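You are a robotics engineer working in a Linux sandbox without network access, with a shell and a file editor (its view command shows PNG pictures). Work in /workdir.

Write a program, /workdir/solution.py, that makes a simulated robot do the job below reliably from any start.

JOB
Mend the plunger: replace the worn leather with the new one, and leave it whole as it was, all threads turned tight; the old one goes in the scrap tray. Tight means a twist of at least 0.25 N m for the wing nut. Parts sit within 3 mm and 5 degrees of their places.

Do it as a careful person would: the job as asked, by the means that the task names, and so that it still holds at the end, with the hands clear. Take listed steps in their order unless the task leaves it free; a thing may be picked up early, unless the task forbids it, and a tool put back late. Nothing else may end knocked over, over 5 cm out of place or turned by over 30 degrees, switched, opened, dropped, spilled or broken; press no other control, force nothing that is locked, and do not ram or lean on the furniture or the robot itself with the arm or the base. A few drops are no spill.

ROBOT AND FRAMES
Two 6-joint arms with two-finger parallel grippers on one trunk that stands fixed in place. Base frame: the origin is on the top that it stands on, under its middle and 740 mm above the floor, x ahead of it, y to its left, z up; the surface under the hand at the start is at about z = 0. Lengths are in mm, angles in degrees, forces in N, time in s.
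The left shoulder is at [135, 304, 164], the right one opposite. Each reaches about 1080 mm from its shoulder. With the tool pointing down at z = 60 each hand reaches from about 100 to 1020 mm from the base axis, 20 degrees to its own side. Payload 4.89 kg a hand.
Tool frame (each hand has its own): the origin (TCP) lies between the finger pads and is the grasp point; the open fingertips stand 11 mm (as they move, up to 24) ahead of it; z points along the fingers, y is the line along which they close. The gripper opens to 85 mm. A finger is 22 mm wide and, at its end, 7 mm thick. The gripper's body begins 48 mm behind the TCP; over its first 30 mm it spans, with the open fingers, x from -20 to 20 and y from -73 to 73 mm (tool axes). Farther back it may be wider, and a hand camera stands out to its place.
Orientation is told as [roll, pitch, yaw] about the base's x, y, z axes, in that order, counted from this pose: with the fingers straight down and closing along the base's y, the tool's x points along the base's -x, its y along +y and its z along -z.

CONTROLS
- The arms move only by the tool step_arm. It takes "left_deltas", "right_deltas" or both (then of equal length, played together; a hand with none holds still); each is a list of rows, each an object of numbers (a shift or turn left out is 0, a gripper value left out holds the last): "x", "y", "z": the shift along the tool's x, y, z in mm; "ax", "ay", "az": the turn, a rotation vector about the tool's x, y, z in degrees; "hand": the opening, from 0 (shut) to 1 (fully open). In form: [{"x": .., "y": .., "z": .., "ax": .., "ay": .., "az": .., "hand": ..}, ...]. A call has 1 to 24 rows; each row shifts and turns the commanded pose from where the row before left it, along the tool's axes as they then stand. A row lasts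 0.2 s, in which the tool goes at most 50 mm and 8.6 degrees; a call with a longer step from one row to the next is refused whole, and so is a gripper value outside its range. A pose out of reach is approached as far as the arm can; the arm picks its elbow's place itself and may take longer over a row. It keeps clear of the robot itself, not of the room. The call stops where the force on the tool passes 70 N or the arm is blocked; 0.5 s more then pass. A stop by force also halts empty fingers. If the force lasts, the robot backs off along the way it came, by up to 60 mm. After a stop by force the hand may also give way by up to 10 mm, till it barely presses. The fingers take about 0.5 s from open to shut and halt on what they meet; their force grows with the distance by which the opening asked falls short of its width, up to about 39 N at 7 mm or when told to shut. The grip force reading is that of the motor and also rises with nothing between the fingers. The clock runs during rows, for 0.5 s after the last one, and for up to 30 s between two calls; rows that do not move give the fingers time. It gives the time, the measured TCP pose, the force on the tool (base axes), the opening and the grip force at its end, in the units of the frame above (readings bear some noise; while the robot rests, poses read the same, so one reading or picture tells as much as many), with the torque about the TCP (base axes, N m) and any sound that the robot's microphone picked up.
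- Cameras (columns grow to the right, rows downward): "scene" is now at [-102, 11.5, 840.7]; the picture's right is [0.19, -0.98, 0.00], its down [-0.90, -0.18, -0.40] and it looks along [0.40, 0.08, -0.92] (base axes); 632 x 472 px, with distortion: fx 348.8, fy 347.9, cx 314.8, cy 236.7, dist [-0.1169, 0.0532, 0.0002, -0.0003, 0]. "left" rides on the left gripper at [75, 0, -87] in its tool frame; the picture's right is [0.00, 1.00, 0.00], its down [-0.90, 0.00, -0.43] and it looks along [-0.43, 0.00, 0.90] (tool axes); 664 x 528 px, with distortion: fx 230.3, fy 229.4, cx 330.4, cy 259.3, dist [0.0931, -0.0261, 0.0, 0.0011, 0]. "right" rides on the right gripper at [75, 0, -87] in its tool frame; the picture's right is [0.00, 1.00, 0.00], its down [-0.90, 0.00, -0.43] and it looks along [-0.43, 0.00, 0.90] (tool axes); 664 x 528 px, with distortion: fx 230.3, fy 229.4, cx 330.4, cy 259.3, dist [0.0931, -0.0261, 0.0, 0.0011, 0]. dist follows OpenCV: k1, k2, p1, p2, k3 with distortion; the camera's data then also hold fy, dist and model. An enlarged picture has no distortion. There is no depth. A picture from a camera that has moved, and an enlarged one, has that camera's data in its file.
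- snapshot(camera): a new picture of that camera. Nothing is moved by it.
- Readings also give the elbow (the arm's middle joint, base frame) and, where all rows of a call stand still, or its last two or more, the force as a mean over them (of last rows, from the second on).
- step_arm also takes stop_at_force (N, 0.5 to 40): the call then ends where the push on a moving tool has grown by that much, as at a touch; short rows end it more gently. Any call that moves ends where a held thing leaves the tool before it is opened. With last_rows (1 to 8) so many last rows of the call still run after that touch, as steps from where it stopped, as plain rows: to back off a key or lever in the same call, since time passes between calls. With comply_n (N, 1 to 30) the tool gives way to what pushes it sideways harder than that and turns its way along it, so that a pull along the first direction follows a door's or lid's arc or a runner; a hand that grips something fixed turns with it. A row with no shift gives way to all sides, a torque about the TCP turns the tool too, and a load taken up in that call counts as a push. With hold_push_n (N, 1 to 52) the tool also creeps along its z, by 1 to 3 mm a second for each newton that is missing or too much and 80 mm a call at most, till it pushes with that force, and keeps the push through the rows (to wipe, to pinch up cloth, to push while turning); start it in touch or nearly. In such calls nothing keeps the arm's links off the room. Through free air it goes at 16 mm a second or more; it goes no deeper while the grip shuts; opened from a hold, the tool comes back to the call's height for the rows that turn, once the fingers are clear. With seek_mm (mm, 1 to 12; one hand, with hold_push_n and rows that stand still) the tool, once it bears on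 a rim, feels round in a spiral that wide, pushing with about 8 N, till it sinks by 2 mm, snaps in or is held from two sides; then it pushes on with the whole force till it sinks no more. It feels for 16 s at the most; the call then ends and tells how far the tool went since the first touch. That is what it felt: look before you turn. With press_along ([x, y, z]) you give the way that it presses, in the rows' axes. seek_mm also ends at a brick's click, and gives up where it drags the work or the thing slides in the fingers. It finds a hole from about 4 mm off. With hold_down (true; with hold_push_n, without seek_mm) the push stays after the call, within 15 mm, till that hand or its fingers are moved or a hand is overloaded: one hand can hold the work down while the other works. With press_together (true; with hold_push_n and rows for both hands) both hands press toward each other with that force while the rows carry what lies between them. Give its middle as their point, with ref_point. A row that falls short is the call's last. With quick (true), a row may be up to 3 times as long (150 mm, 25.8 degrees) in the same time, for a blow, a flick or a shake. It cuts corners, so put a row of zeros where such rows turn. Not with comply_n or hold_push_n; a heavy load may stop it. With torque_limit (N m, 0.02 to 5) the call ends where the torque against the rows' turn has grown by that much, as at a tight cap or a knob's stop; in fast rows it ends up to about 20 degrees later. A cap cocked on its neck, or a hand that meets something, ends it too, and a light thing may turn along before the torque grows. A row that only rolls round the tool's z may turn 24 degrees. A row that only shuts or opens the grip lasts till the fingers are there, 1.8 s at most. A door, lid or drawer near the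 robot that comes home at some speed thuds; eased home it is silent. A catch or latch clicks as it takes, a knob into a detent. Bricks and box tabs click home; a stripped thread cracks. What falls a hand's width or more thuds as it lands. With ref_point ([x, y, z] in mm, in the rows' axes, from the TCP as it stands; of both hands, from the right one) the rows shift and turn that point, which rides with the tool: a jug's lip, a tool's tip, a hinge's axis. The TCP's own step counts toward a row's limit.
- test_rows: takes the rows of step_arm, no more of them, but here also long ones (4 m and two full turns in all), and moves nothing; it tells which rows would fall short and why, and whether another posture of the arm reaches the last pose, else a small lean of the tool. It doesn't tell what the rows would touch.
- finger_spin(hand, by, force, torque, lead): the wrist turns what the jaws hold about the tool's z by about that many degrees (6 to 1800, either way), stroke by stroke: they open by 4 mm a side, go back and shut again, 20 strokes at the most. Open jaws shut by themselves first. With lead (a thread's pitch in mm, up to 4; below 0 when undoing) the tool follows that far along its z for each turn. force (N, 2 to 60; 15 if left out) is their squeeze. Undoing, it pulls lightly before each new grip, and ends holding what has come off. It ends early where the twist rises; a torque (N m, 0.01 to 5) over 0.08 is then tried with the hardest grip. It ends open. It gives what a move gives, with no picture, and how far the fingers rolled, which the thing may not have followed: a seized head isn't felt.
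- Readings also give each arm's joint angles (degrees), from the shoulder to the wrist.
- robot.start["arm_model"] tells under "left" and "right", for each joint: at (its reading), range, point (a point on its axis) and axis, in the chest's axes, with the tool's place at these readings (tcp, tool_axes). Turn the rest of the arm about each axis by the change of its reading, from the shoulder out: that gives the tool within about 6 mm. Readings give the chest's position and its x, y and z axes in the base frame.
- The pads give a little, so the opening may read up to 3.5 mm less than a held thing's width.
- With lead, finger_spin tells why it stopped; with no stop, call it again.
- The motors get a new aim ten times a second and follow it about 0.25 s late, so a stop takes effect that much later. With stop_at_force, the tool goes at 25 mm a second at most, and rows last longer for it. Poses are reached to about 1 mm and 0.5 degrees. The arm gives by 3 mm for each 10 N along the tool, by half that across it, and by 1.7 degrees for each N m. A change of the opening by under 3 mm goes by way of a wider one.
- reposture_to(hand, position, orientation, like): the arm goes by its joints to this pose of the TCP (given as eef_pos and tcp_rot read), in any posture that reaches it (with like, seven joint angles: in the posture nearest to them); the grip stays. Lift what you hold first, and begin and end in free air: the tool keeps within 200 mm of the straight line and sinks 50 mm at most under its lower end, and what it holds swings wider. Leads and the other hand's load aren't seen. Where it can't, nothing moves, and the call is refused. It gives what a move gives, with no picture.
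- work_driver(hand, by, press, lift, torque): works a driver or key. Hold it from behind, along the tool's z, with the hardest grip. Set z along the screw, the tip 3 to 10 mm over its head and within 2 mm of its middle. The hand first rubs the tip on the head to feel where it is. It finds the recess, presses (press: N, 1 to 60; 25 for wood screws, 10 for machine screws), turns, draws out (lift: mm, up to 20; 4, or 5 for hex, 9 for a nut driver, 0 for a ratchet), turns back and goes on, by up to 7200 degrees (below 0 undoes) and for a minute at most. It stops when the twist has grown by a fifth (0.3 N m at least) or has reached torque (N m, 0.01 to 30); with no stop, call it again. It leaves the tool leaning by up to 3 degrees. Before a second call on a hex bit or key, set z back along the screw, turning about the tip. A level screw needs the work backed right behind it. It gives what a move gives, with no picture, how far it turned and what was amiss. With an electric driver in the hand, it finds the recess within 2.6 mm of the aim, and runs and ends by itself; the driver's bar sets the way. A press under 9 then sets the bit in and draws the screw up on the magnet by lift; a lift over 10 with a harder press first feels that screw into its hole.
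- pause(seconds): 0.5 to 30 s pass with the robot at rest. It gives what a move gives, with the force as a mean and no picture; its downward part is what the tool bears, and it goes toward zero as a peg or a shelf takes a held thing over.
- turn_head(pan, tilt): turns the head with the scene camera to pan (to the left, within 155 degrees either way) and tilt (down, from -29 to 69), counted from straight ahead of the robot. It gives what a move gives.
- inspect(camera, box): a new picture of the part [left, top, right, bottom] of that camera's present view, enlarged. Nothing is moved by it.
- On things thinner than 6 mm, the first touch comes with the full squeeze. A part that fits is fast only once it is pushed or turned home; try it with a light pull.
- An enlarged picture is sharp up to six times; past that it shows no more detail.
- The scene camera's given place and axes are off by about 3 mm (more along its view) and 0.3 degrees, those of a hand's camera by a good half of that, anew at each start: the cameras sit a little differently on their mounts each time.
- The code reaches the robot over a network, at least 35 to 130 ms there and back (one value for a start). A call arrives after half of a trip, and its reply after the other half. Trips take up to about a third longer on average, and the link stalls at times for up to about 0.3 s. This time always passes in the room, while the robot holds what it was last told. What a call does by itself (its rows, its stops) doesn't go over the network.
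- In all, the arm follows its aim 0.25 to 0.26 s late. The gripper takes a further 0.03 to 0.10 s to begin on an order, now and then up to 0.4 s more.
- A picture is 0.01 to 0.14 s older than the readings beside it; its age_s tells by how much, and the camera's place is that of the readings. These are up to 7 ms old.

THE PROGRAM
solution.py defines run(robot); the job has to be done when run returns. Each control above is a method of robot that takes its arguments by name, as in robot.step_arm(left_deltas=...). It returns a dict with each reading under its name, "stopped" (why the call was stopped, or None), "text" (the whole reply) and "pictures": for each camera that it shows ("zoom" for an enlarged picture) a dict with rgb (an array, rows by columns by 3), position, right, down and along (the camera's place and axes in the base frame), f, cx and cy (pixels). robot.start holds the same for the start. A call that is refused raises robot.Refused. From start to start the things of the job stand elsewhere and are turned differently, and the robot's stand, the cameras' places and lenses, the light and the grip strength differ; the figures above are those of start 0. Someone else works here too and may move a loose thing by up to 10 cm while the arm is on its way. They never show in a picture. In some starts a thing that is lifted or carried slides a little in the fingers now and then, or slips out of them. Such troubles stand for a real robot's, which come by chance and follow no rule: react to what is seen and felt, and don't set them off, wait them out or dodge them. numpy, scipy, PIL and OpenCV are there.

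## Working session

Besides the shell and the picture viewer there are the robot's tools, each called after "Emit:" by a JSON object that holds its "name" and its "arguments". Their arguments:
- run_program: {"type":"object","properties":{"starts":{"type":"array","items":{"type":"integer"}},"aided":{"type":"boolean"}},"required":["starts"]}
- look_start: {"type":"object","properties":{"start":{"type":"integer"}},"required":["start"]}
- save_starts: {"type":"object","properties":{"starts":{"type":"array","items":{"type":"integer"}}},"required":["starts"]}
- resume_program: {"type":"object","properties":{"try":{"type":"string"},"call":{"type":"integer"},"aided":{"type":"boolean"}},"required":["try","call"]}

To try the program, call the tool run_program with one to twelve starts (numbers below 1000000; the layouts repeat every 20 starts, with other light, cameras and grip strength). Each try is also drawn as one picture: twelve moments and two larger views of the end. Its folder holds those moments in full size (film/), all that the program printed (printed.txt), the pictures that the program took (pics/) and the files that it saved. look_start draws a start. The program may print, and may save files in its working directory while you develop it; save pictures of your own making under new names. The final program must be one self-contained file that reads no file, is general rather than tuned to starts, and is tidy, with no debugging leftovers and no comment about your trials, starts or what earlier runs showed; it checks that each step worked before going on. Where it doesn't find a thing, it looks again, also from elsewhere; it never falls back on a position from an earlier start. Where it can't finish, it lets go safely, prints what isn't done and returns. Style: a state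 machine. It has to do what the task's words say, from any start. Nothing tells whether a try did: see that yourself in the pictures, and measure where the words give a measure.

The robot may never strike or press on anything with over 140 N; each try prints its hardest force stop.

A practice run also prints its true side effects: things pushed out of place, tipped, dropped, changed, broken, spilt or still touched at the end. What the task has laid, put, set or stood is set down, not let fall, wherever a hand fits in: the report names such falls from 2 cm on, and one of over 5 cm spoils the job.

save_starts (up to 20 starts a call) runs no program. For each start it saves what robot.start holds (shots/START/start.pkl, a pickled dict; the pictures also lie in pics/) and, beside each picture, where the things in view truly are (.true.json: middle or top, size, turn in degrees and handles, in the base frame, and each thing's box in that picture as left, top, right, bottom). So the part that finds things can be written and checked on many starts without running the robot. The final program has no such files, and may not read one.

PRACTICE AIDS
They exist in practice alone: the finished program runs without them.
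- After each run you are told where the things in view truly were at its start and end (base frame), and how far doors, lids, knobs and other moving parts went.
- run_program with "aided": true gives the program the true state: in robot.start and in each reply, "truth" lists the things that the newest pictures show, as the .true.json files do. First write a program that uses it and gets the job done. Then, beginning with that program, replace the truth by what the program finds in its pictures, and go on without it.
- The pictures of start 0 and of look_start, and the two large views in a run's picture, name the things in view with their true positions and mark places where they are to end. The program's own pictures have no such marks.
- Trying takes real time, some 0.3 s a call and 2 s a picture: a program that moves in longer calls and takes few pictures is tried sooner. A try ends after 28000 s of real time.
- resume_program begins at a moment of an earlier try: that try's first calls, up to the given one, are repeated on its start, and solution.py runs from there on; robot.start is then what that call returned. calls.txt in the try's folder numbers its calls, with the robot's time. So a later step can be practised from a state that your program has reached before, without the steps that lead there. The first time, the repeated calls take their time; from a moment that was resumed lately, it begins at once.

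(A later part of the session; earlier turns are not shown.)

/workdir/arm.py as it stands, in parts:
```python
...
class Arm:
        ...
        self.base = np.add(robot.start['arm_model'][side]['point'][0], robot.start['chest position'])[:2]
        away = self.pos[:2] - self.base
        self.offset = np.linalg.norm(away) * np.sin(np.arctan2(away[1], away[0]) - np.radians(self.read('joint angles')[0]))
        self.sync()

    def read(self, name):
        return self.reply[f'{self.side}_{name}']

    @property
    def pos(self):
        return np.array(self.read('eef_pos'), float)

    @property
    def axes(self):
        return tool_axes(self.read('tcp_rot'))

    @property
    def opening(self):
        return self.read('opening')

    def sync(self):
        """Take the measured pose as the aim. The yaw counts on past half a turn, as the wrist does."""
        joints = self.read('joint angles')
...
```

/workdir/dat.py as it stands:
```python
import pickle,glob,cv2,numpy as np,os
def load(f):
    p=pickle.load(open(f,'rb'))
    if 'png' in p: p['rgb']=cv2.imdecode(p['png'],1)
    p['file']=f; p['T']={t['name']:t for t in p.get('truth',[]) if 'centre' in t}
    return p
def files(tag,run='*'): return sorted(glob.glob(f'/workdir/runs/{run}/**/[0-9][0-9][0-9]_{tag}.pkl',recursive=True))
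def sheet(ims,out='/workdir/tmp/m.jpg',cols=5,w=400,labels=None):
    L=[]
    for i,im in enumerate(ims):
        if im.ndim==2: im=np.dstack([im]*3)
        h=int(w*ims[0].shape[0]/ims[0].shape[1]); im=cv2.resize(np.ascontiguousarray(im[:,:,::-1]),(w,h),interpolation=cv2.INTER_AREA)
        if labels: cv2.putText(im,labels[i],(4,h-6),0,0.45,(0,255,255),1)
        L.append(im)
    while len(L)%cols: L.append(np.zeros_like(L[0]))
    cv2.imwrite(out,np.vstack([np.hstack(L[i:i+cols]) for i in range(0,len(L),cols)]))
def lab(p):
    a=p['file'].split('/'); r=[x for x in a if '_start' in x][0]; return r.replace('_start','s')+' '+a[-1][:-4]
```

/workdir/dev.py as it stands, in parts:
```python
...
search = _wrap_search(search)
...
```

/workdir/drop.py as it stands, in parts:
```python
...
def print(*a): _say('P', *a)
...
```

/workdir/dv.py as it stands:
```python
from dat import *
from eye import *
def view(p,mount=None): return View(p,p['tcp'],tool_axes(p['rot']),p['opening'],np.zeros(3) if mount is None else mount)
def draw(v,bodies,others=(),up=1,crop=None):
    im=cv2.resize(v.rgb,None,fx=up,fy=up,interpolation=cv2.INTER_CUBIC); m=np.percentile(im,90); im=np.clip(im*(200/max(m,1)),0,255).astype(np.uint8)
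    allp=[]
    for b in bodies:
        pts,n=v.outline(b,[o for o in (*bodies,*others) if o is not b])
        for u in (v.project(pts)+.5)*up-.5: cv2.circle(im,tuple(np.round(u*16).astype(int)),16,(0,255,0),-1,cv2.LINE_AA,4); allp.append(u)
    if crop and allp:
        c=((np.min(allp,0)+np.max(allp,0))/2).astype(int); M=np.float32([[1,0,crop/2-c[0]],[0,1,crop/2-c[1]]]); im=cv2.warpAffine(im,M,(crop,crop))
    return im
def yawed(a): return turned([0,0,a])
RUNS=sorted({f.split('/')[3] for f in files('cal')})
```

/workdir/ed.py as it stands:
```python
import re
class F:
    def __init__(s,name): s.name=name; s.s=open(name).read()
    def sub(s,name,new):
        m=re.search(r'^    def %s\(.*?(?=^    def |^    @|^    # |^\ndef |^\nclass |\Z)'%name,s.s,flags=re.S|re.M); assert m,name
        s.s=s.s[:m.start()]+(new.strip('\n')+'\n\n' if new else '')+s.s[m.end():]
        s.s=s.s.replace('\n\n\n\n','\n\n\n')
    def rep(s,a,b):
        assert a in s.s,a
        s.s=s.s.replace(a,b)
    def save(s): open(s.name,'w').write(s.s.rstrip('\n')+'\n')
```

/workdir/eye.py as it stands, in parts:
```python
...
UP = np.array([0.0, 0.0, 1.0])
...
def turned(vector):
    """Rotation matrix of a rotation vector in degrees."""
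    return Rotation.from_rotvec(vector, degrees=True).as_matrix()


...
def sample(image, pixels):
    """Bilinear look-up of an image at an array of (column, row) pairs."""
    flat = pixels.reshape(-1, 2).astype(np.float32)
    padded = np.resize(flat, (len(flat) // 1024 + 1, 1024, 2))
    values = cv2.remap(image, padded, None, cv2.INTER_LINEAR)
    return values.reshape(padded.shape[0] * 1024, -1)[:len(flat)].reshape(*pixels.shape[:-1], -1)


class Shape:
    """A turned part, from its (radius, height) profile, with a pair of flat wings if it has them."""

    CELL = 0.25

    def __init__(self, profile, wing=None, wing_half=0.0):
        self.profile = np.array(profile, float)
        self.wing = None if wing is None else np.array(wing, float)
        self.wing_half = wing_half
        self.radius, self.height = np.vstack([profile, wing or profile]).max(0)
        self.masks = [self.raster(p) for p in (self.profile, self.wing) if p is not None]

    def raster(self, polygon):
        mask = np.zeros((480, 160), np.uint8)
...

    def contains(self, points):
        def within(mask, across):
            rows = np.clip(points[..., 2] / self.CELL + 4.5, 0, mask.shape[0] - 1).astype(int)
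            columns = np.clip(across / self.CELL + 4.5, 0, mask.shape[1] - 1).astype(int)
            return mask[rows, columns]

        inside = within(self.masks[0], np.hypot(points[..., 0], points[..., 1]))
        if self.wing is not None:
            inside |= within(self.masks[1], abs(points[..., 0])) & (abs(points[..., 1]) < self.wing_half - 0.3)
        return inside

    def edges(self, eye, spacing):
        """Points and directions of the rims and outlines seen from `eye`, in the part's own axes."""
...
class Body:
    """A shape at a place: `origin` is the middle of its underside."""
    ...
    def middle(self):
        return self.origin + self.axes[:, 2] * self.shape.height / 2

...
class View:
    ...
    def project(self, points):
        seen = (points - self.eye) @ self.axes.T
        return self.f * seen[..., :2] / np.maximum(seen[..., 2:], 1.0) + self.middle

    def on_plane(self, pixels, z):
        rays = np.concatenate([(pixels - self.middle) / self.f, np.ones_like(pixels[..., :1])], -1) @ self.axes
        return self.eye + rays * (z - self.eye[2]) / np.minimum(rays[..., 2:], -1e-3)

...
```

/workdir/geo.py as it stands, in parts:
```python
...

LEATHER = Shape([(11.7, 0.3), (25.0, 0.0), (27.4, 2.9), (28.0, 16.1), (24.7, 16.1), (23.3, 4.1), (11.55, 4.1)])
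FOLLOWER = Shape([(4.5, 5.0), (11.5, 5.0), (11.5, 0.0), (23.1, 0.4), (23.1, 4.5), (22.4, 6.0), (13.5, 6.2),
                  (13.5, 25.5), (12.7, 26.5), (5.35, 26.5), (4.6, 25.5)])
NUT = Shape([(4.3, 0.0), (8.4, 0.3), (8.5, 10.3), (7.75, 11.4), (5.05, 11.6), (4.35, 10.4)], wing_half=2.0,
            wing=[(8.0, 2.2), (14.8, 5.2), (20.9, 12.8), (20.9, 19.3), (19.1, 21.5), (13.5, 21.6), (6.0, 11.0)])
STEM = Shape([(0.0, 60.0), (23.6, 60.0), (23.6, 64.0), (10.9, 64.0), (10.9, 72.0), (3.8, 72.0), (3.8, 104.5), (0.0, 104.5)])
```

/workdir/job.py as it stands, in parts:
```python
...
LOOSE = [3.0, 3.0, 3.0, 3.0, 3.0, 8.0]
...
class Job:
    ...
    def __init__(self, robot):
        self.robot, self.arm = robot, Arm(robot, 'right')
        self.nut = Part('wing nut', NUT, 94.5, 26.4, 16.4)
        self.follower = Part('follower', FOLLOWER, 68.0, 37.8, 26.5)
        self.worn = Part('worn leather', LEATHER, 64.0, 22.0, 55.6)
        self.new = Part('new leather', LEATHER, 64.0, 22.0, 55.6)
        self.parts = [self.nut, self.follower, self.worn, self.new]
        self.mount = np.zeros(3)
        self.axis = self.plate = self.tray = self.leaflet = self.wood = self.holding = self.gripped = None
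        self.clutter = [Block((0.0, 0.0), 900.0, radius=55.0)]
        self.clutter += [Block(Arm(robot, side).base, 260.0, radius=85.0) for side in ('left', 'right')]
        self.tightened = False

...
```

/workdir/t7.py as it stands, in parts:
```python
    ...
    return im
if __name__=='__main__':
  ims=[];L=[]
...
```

View /workdir/tmp/m.jpg

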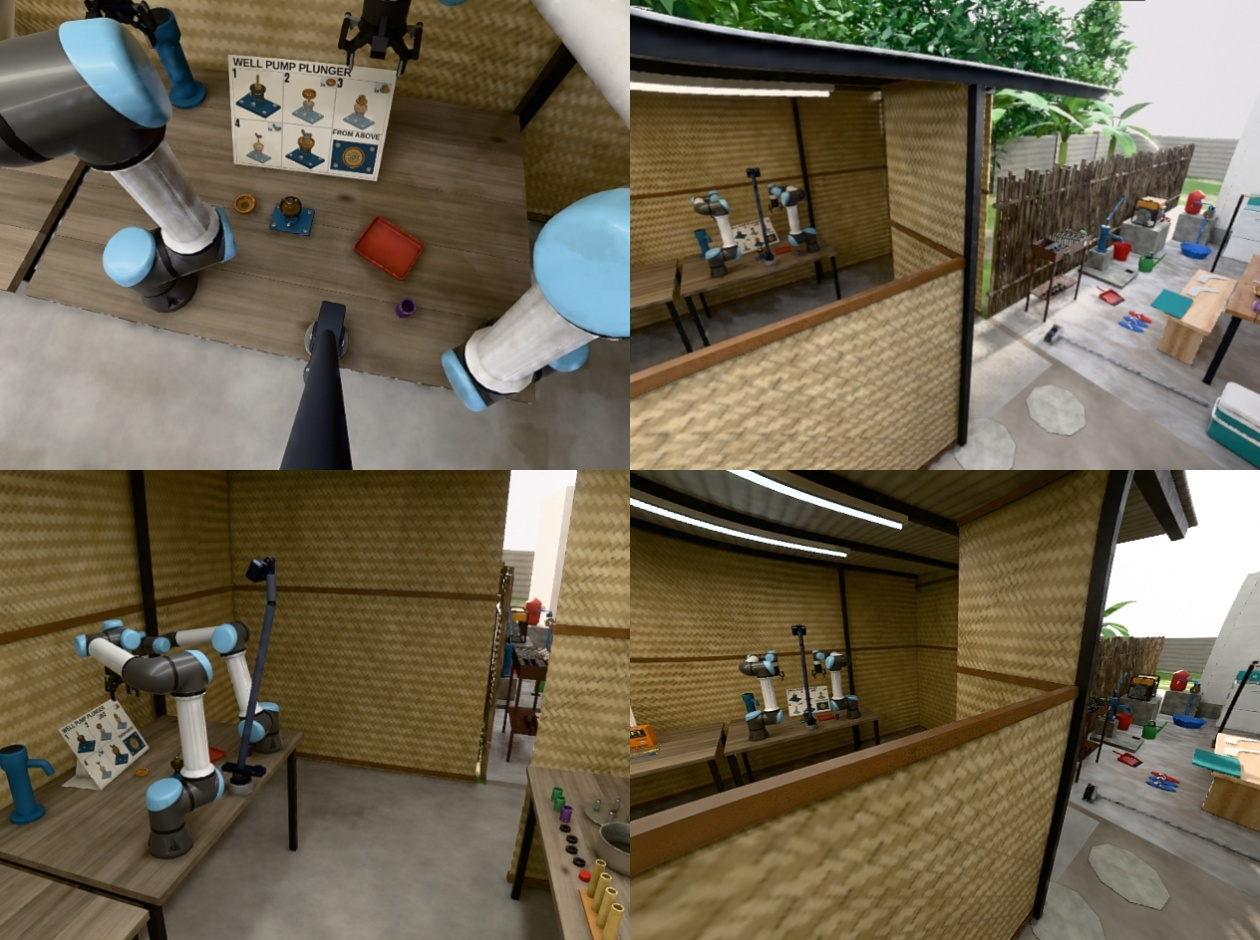

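```bash
cd /workdir; mkdir -p bak1; cp head.py eye.py geo.py plan.py arm.py job.py dev.py drop.py bak1/; python - <<'E'
from ed import F
f=F('eye.py')
f.rep('''    """A turned part, from its (radius, height) profile, with a pair of flat wings if it has them."""''',
'''    """A turned part, from its (radius, height) profile, with a pair of flat wings if it has them.

    `rests` are the ways in which it can lie on a level floor, each a tilt and a roll about its own axis.
    """''')
f.rep("def __init__(self, profile, wing=None, wing_half=0.0):\n        self.profile = np.array(profile, float)",
      "def __init__(self, profile, rests=(), wing=None, wing_half=0.0):\n        self.profile, self.rests = np.array(profile, float), [(0, 0), *rests]")
f.rep("if p is not None]\n","if p is not None]\n        self.hull = self.edges(1000 * UP, 1.0)[0]\n")
f.rep('''    @property
    def yaw(self):''','''    @property
    def foot(self):
        """The place under its middle, level with its lowest point."""
        return np.array([*self.middle[:2], self.origin[2] + (self.shape.hull @ self.axes[2]).min()])

    @property
    def yaw(self):''')
f.rep('''    def contains(self, points):
        return self.shape''','''    def put(self, foot):
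        """A copy with its foot at a place."""
        return Body(self.shape, self.origin + foot - self.foot, self.axes)

    def contains(self, points):
        return self.shape''')
f.save()
f=F('geo.py')
f.rep("(11.55, 4.1)])","(11.55, 4.1)],\n                rests=[(87, 0), (180, 0)])")
f.rep("(4.6, 25.5)])","(4.6, 25.5)], rests=[(115, 0), (180, 0)])")
f.rep("(4.35, 10.4)], wing_half=2.0,","(4.35, 10.4)],\n            rests=[(90, -18), (90, 18), (121, 0)], wing_half=2.0,")
f.rep("STEM = Shape([(0.0, 60.0), (23.6, 60.0), (23.6, 64.0),","STEM = Shape([(0.0, 8.0), (23.6, 8.0), (23.6, 64.0),")
f.save()
E
cat > t13.py <<'E'
from dv import *
from geo import *
import time,sys
SH={'wing nut':NUT,'follower':FOLLOWER,'worn leather':LEATHER,'new leather':LEATHER}
LEVEL = [2.0, 2.0, 0.0, 0.0, 0.0, 8.0]; LOOSE = [3.0, 3.0, 3.0, 3.0, 3.0, 8.0]
def guesses(shape,foot,rest):
    tilt,roll=rest
    yaws=range(0,360,10) if tilt%180 else range(0,180,8) if shape is NUT else [0]
    return [Body(shape,foot,turned(y*UP)@turned([tilt,0,0])@turned(roll*UP)).put(foot) for y in yaws]
if __name__=='__main__':
  ims=[]
  for d in sorted(glob.glob('/workdir/runs/02[12]_*')):
    if 'tipped' not in open(d+'/printed.txt').read(): continue
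    for k,f in enumerate(sorted(glob.glob(d+'/data/*.pkl'))[-3:]):
        p=load(f); v=view(p,p['mount']); n,t=[(n,t) for n,t in p['T'].items() if n in SH and t['tilt']>20][0]
        foot=np.array([*t['centre'][:2],8. if '46' in d else 0.])+([5,-4,0] if k<2 else [20,-30,0]); t0=time.time()
        r=12 if k<2 else 60
        fits=[search(v,guesses(SH[n],foot,rest),(r,r,0),LOOSE if k<2 else LEVEL) for rest in SH[n].rests]
        b,q=max(fits,key=lambda f:f[1])
        print(lab(p)[:10],n[:4],t['tilt'],'q',[round(f[1],2) for f in fits],'t%.0f'%b.tilt,'err',(b.middle-t['centre']).round(1),'foot %.1f'%b.foot[2],'%.1fs'%(time.time()-t0))
        ims.append(draw(v,[b],crop=330 if k<2 else 240))
  sheet(ims,cols=9,w=200)
E
python t13.py
```

```text
021s18 040 worn 180 q [0.48, 0.22, 0.72] t179 err [ 0.4 -0.2 -0.5] foot -1.1 2.0s
021s18 041 worn 180 q [0.51, 0.21, 0.63] t179 err [ 0.2 -0.   0.1] foot -0.3 2.0s
021s18 042 worn 180 q [0.55, 0.12, 0.78] t180 err [ 0.3 -0.5  0.1] foot 0.0 3.5s
022s40 071 foll 115 q [0.18, 0.76, 0.22] t116 err [ 0.2  0.5 -1.4] foot -0.9 2.1s
022s40 072 foll 115 q [0.32, 0.79, 0.36] t116 err [-0.2  0.6 -1. ] foot -0.6 2.2s
022s40 073 foll 115 q [0.2, 0.76, 0.27] t115 err [-0.3  0.6 -0.6] foot -0.0 3.6s
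022s41 010 wing 121 q [0.27, 0.3, 0.33, 0.66] t122 err [-0.3  0.2  1.1] foot 0.6 3.4s
022s41 011 wing 121 q [0.26, 0.3, 0.39, 0.69] t122 err [ 0.3 -0.7  0.8] foot 0.3 3.4s
022s41 012 wing 121 q [0.3, 0.4, 0.34, 0.65] t121 err [-0.3  0.3  0.3] foot -0.0 8.1s
022s42 036 new  180 q [0.58, 0.26, 0.77] t179 err [-0.3  0.5  0.8] foot 0.3 2.0s
022s42 037 new  180 q [0.6, 0.29, 0.8] t179 err [-0.4  0.3  0.5] foot 0.1 2.1s
022s42 038 new  180 q [0.69, 0.3, 0.88] t180 err [-0.4  0.2  0.1] foot 0.0 3.1s
022s43 010 wing 90 q [0.29, 0.45, 0.5, 0.42] t91 err [0.5 0.5 1. ] foot 0.4 3.4s
022s43 011 wing 90 q [0.24, 0.43, 0.55, 0.36] t89 err [ 0.5 -0.6  2. ] foot 1.3 3.5s
022s43 012 wing 90 q [0.26, 0.44, 0.41, 0.4] t90 err [-0.7  1.8  0.5] foot 0.0 7.1s
022s44 012 foll 115 q [0.08, 0.54, 0.09] t116 err [ 0.8 -0.  -1.2] foot -1.7 1.9s
022s44 013 foll 115 q [0.27, 0.78, 0.38] t116 err [-0.3  0.3 -0.5] foot -1.0 2.2s
022s44 014 foll 115 q [0.28, 0.69, 0.31] t115 err [0.2 0.2 0.4] foot 0.0 3.3s
022s45 054 new  180 q [0.58, 0.28, 0.75] t179 err [-0.2  0.1  0.1] foot -0.2 2.0s
022s45 055 new  180 q [0.6, 0.23, 0.76] t179 err [-0.1 -0.2 -0.1] foot -0.4 2.0s
022s45 056 new  180 q [0.71, 0.35, 0.9] t180 err [-0.4  0.5  0.1] foot 0.0 3.5s
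022s46 038 worn 180 q [0.4, 0.28, 0.63] t179 err [-0.2 -0.2  0.1] foot 7.8 2.3s
022s46 039 worn 180 q [0.42, 0.28, 0.66] t179 err [0.1 0.4 0.1] foot 7.8 2.0s
022s46 040 worn 180 q [0.5, 0.16, 0.75] t180 err [-0.  -0.8  0.1] foot 8.0 4.2s
022s48 010 wing 121 q [0.32, 0.38, 0.37, 0.64] t121 err [ 0.1 -1.1  1.5] foot 0.9 3.5s
022s48 011 wing 121 q [0.24, 0.31, 0.35, 0.69] t123 err [ 0.7 -0.4  1.5] foot 0.7 3.7s
022s48 012 wing 121 q [0.33, 0.36, 0.38, 0.6] t121 err [ 0.5 -1.   0.3] foot 0.0 8.1s
```

View /workdir/tmp/m.jpg

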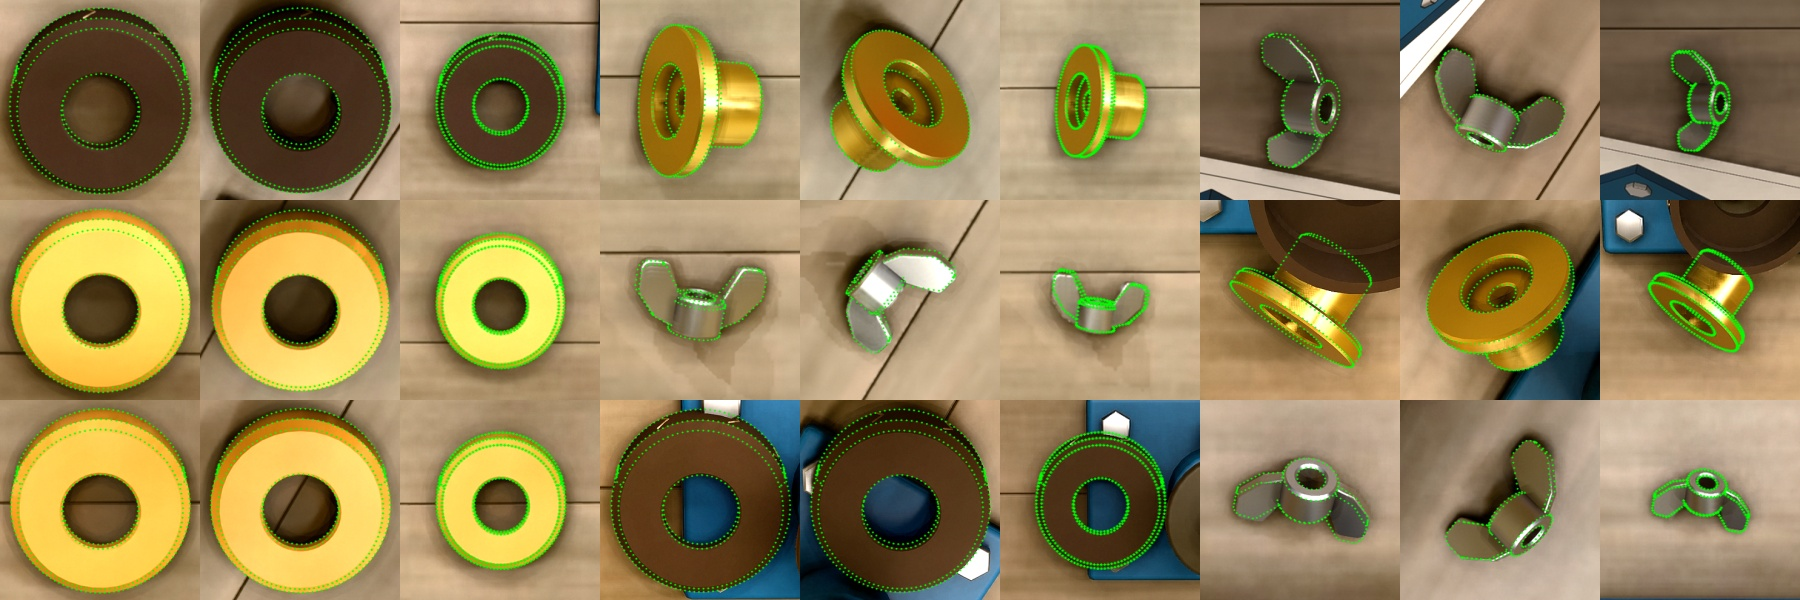

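```bash
cd /workdir; nproc; cat > t14.py <<'E'
from t13 import *
from multiprocessing import Pool
cv2.setNumThreads(1)
def one(f):
    p=load(f); v=view(p,p['mount']); c=v.on_plane(v.size/2.,8.)
    near=[(np.linalg.norm(np.array(t['centre'][:2])-c[:2]),n) for n,t in p['T'].items() if n in SH and t['centre'][2]<20 and t['tilt']<5]
    if not near or min(near)[0]>10: return
    n=min(near)[1]; t=p['T'][n]; foot=np.array([t['centre'][0]+3,t['centre'][1]-2,0.])
    q=[search(v,guesses(SH[n],foot,rest),(12,12,0),LOOSE)[1] for rest in SH[n].rests]
    return n,q[0],max(q[1:])
def null(f):
    p=load(f); v=view(p,p['mount']); c=v.on_plane(v.size/2.,8.); foot=np.array([*c[:2],0.]); out={}
    for n in ('wing nut','follower','new leather'):
        if any(SH.get(m) is SH[n] and np.linalg.norm(np.array(t['centre'][:2])-c[:2])<120 for m,t in p['T'].items()): continue
        fits=[search(v,guesses(SH[n],foot,rest),(60,60,0),LEVEL) for rest in SH[n].rests]
        b,q=max(fits,key=lambda f:f[1]); out[n]=(round(q,2),round(b.tilt),lab(p),b.foot.round())
    return out
if __name__=='__main__':
    fs=files('measure','022*')[::3]+files('measure','017*')[::4]
    with Pool(4) as P:
        R=[r for r in P.map(one,fs) if r]
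        for n in SH:
            a=np.array([r[1:] for r in R if r[0]==n]); print(n,len(a),'up',a[:,0].min().round(2),np.median(a[:,0]).round(2),'other',a[:,1].max().round(2),'margin',np.sort(a[:,0]-a[:,1])[:4].round(2))
        N=P.map(null,files('pick_out','022*')[::6])
        for n in ('wing nut','follower','new leather'):
            a=sorted([r[n] for r in N if n in r],key=lambda x:-x[0]); print(n,len(a),[x[0] for x in a[:14]],a[:3])
E
OMP_NUM_THREADS=1 timeout 560 python t14.py
```

```text
2
wing nut 33 up 0.47 0.78 other 0.41 margin [0.11 0.12 0.15 0.21]
follower 21 up 0.81 0.89 other 0.54 margin [0.34 0.36 0.39 0.39]
worn leather 11 up 0.34 0.85 other 0.57 margin [0.01 0.02 0.03 0.27]
new leather 15 up 0.38 0.93 other 0.61 margin [0.01 0.05 0.08 0.32]
wing nut 33 [0.61, 0.57, 0.54, 0.54, 0.54, 0.54, 0.52, 0.5, 0.5, 0.48, 0.48, 0.44, 0.44, 0.42] [(0.61, 90, '022s59 139_pick_out', array([305., 266.,   0.])), (0.57, 90, '022s59 064_pick_out', array([304., 265.,   0.])), (0.54, 90, '022s40 052_pick_out', array([301., 251.,   0.]))]
follower 32 [0.77, 0.7, 0.69, 0.68, 0.6, 0.57, 0.56, 0.48, 0.4, 0.4, 0.39, 0.37, 0.37, 0.35] [(0.77, 180, '022s47 050_pick_out', array([314., -46.,   0.])), (0.7, 180, '022s59 183_pick_out', array([ 257., -129.,    0.])), (0.69, 180, '022s40 052_pick_out', array([305., 238.,   0.]))]
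new leather 26 [0.72, 0.54, 0.53, 0.47, 0.45, 0.41, 0.4, 0.39, 0.36, 0.36, 0.35, 0.34, 0.31, 0.31] [(0.72, 87, '022s59 131_pick_out', array([ 602., -135.,    0.])), (0.54, 87, '022s59 082_pick_out', array([305.,  90.,   0.])), (0.53, 87, '022s59 201_pick_out', array([  50., -239.,    0.]))]
```

```bash
cd /workdir; cat > t15.py <<'E'
from t13 import *
from multiprocessing import Pool
cv2.setNumThreads(1)
def one(f):
    p=load(f); v=view(p,p['mount']); out=[]
    for n,t in p['T'].items():
        if n not in SH: continue
        c=np.array(t['centre']); 
        if np.linalg.norm(v.project(c)-v.size/2)>60 or c[2]>20: continue
        rest=min(SH[n].rests,key=lambda r:abs(r[0]-t['tilt']))
        foot=np.array([c[0],c[1],round((c[2]-Body(SH[n],c,turned([t['tilt'],0,0])).middle[2]+Body(SH[n],c,turned([t['tilt'],0,0])).foot[2])/4)*4.])
        g=guesses(SH[n],foot,rest)
        b,q=search(v,g,(2,2,0),LEVEL,tries=1)
        if q<0.45: continue
        pts=b.origin+b.shape.hull[::7]@b.axes.T
        out.append((n,np.median(sample(v.colour,v.project(pts)),axis=0),lab(p),t['tilt']))
    return out
if __name__=='__main__':
    fs=files('measure','022*')[::2]+files('measure','01[67]*')+files('find','02*')+files('pick_out','01[67]*')
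    with Pool(2) as P: R=sum(P.map(one,fs),[])
    pickle.dump(R,open('tmp/col.pkl','wb'))
    for n in SH:
        a=np.array([r[1] for r in R if r[0]==n]); r,g,b=a.T
        print(n,len(a),*[f"{k} {np.percentile(x,[0,5,50,95,100]).round(2)}" for k,x in (('r-g',r-g),('g-b',g-b),('r',r),('2r-b',2*r-b))],sep='\n   ')
E
OMP_NUM_THREADS=1 timeout 560 python t15.py
```

```text
wing nut
   78
   r-g [0.03 0.07 0.14 0.24 0.26]
   g-b [0.03 0.1  0.22 0.47 0.54]
   r [3.97 4.11 4.34 4.65 4.97]
   2r-b [4.26 4.5  4.77 5.02 5.1 ]
follower
   67
   r-g [0.19 0.21 0.26 0.34 0.35]
   g-b [0.66 0.82 1.09 1.5  1.6 ]
   r [4.38 4.43 4.64 5.   5.35]
   2r-b [5.64 5.77 6.13 6.47 6.6 ]
worn leather
   44
   r-g [0.22 0.23 0.4  0.54 0.64]
   g-b [-0.    0.2   0.38  0.59  0.69]
   r [3.29 3.43 3.82 4.02 4.27]
   2r-b [3.94 4.03 4.59 4.9  5.13]
new leather
   60
   r-g [0.25 0.37 0.43 0.48 0.49]
   g-b [0.66 0.74 1.03 1.31 1.44]
   r [4.32 4.44 4.76 5.11 5.34]
   2r-b [5.76 5.9  6.21 6.5  6.63]
```

```bash
cd /workdir
python - <<'E'
from dv import *
ims=[]
for f,z in ((files('calibrate','022_start46')[0],14),(files('calibrate','022_start46')[2],14),('/workdir/runs/022_start46/data/040_find.pkl',14),('/workdir/runs/022_start46/data/040_find.pkl',8)):
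    p=load(f); v=view(p,p['mount'])
    g=np.dstack(np.meshgrid(np.arange(-70,70,.4),np.arange(-70,70,.4),indexing='ij'))+[300,100]
    im=sample(v.rgb,v.project(np.dstack([g,np.full(g.shape[:2],z)]))); im=np.clip(im*1.6,0,255).astype(np.uint8)
    im[::25,::2]=255; im[::2,::25]=255; ims.append(im)
sheet(ims,cols=4,w=350)
E
```

```text
(no output)
```

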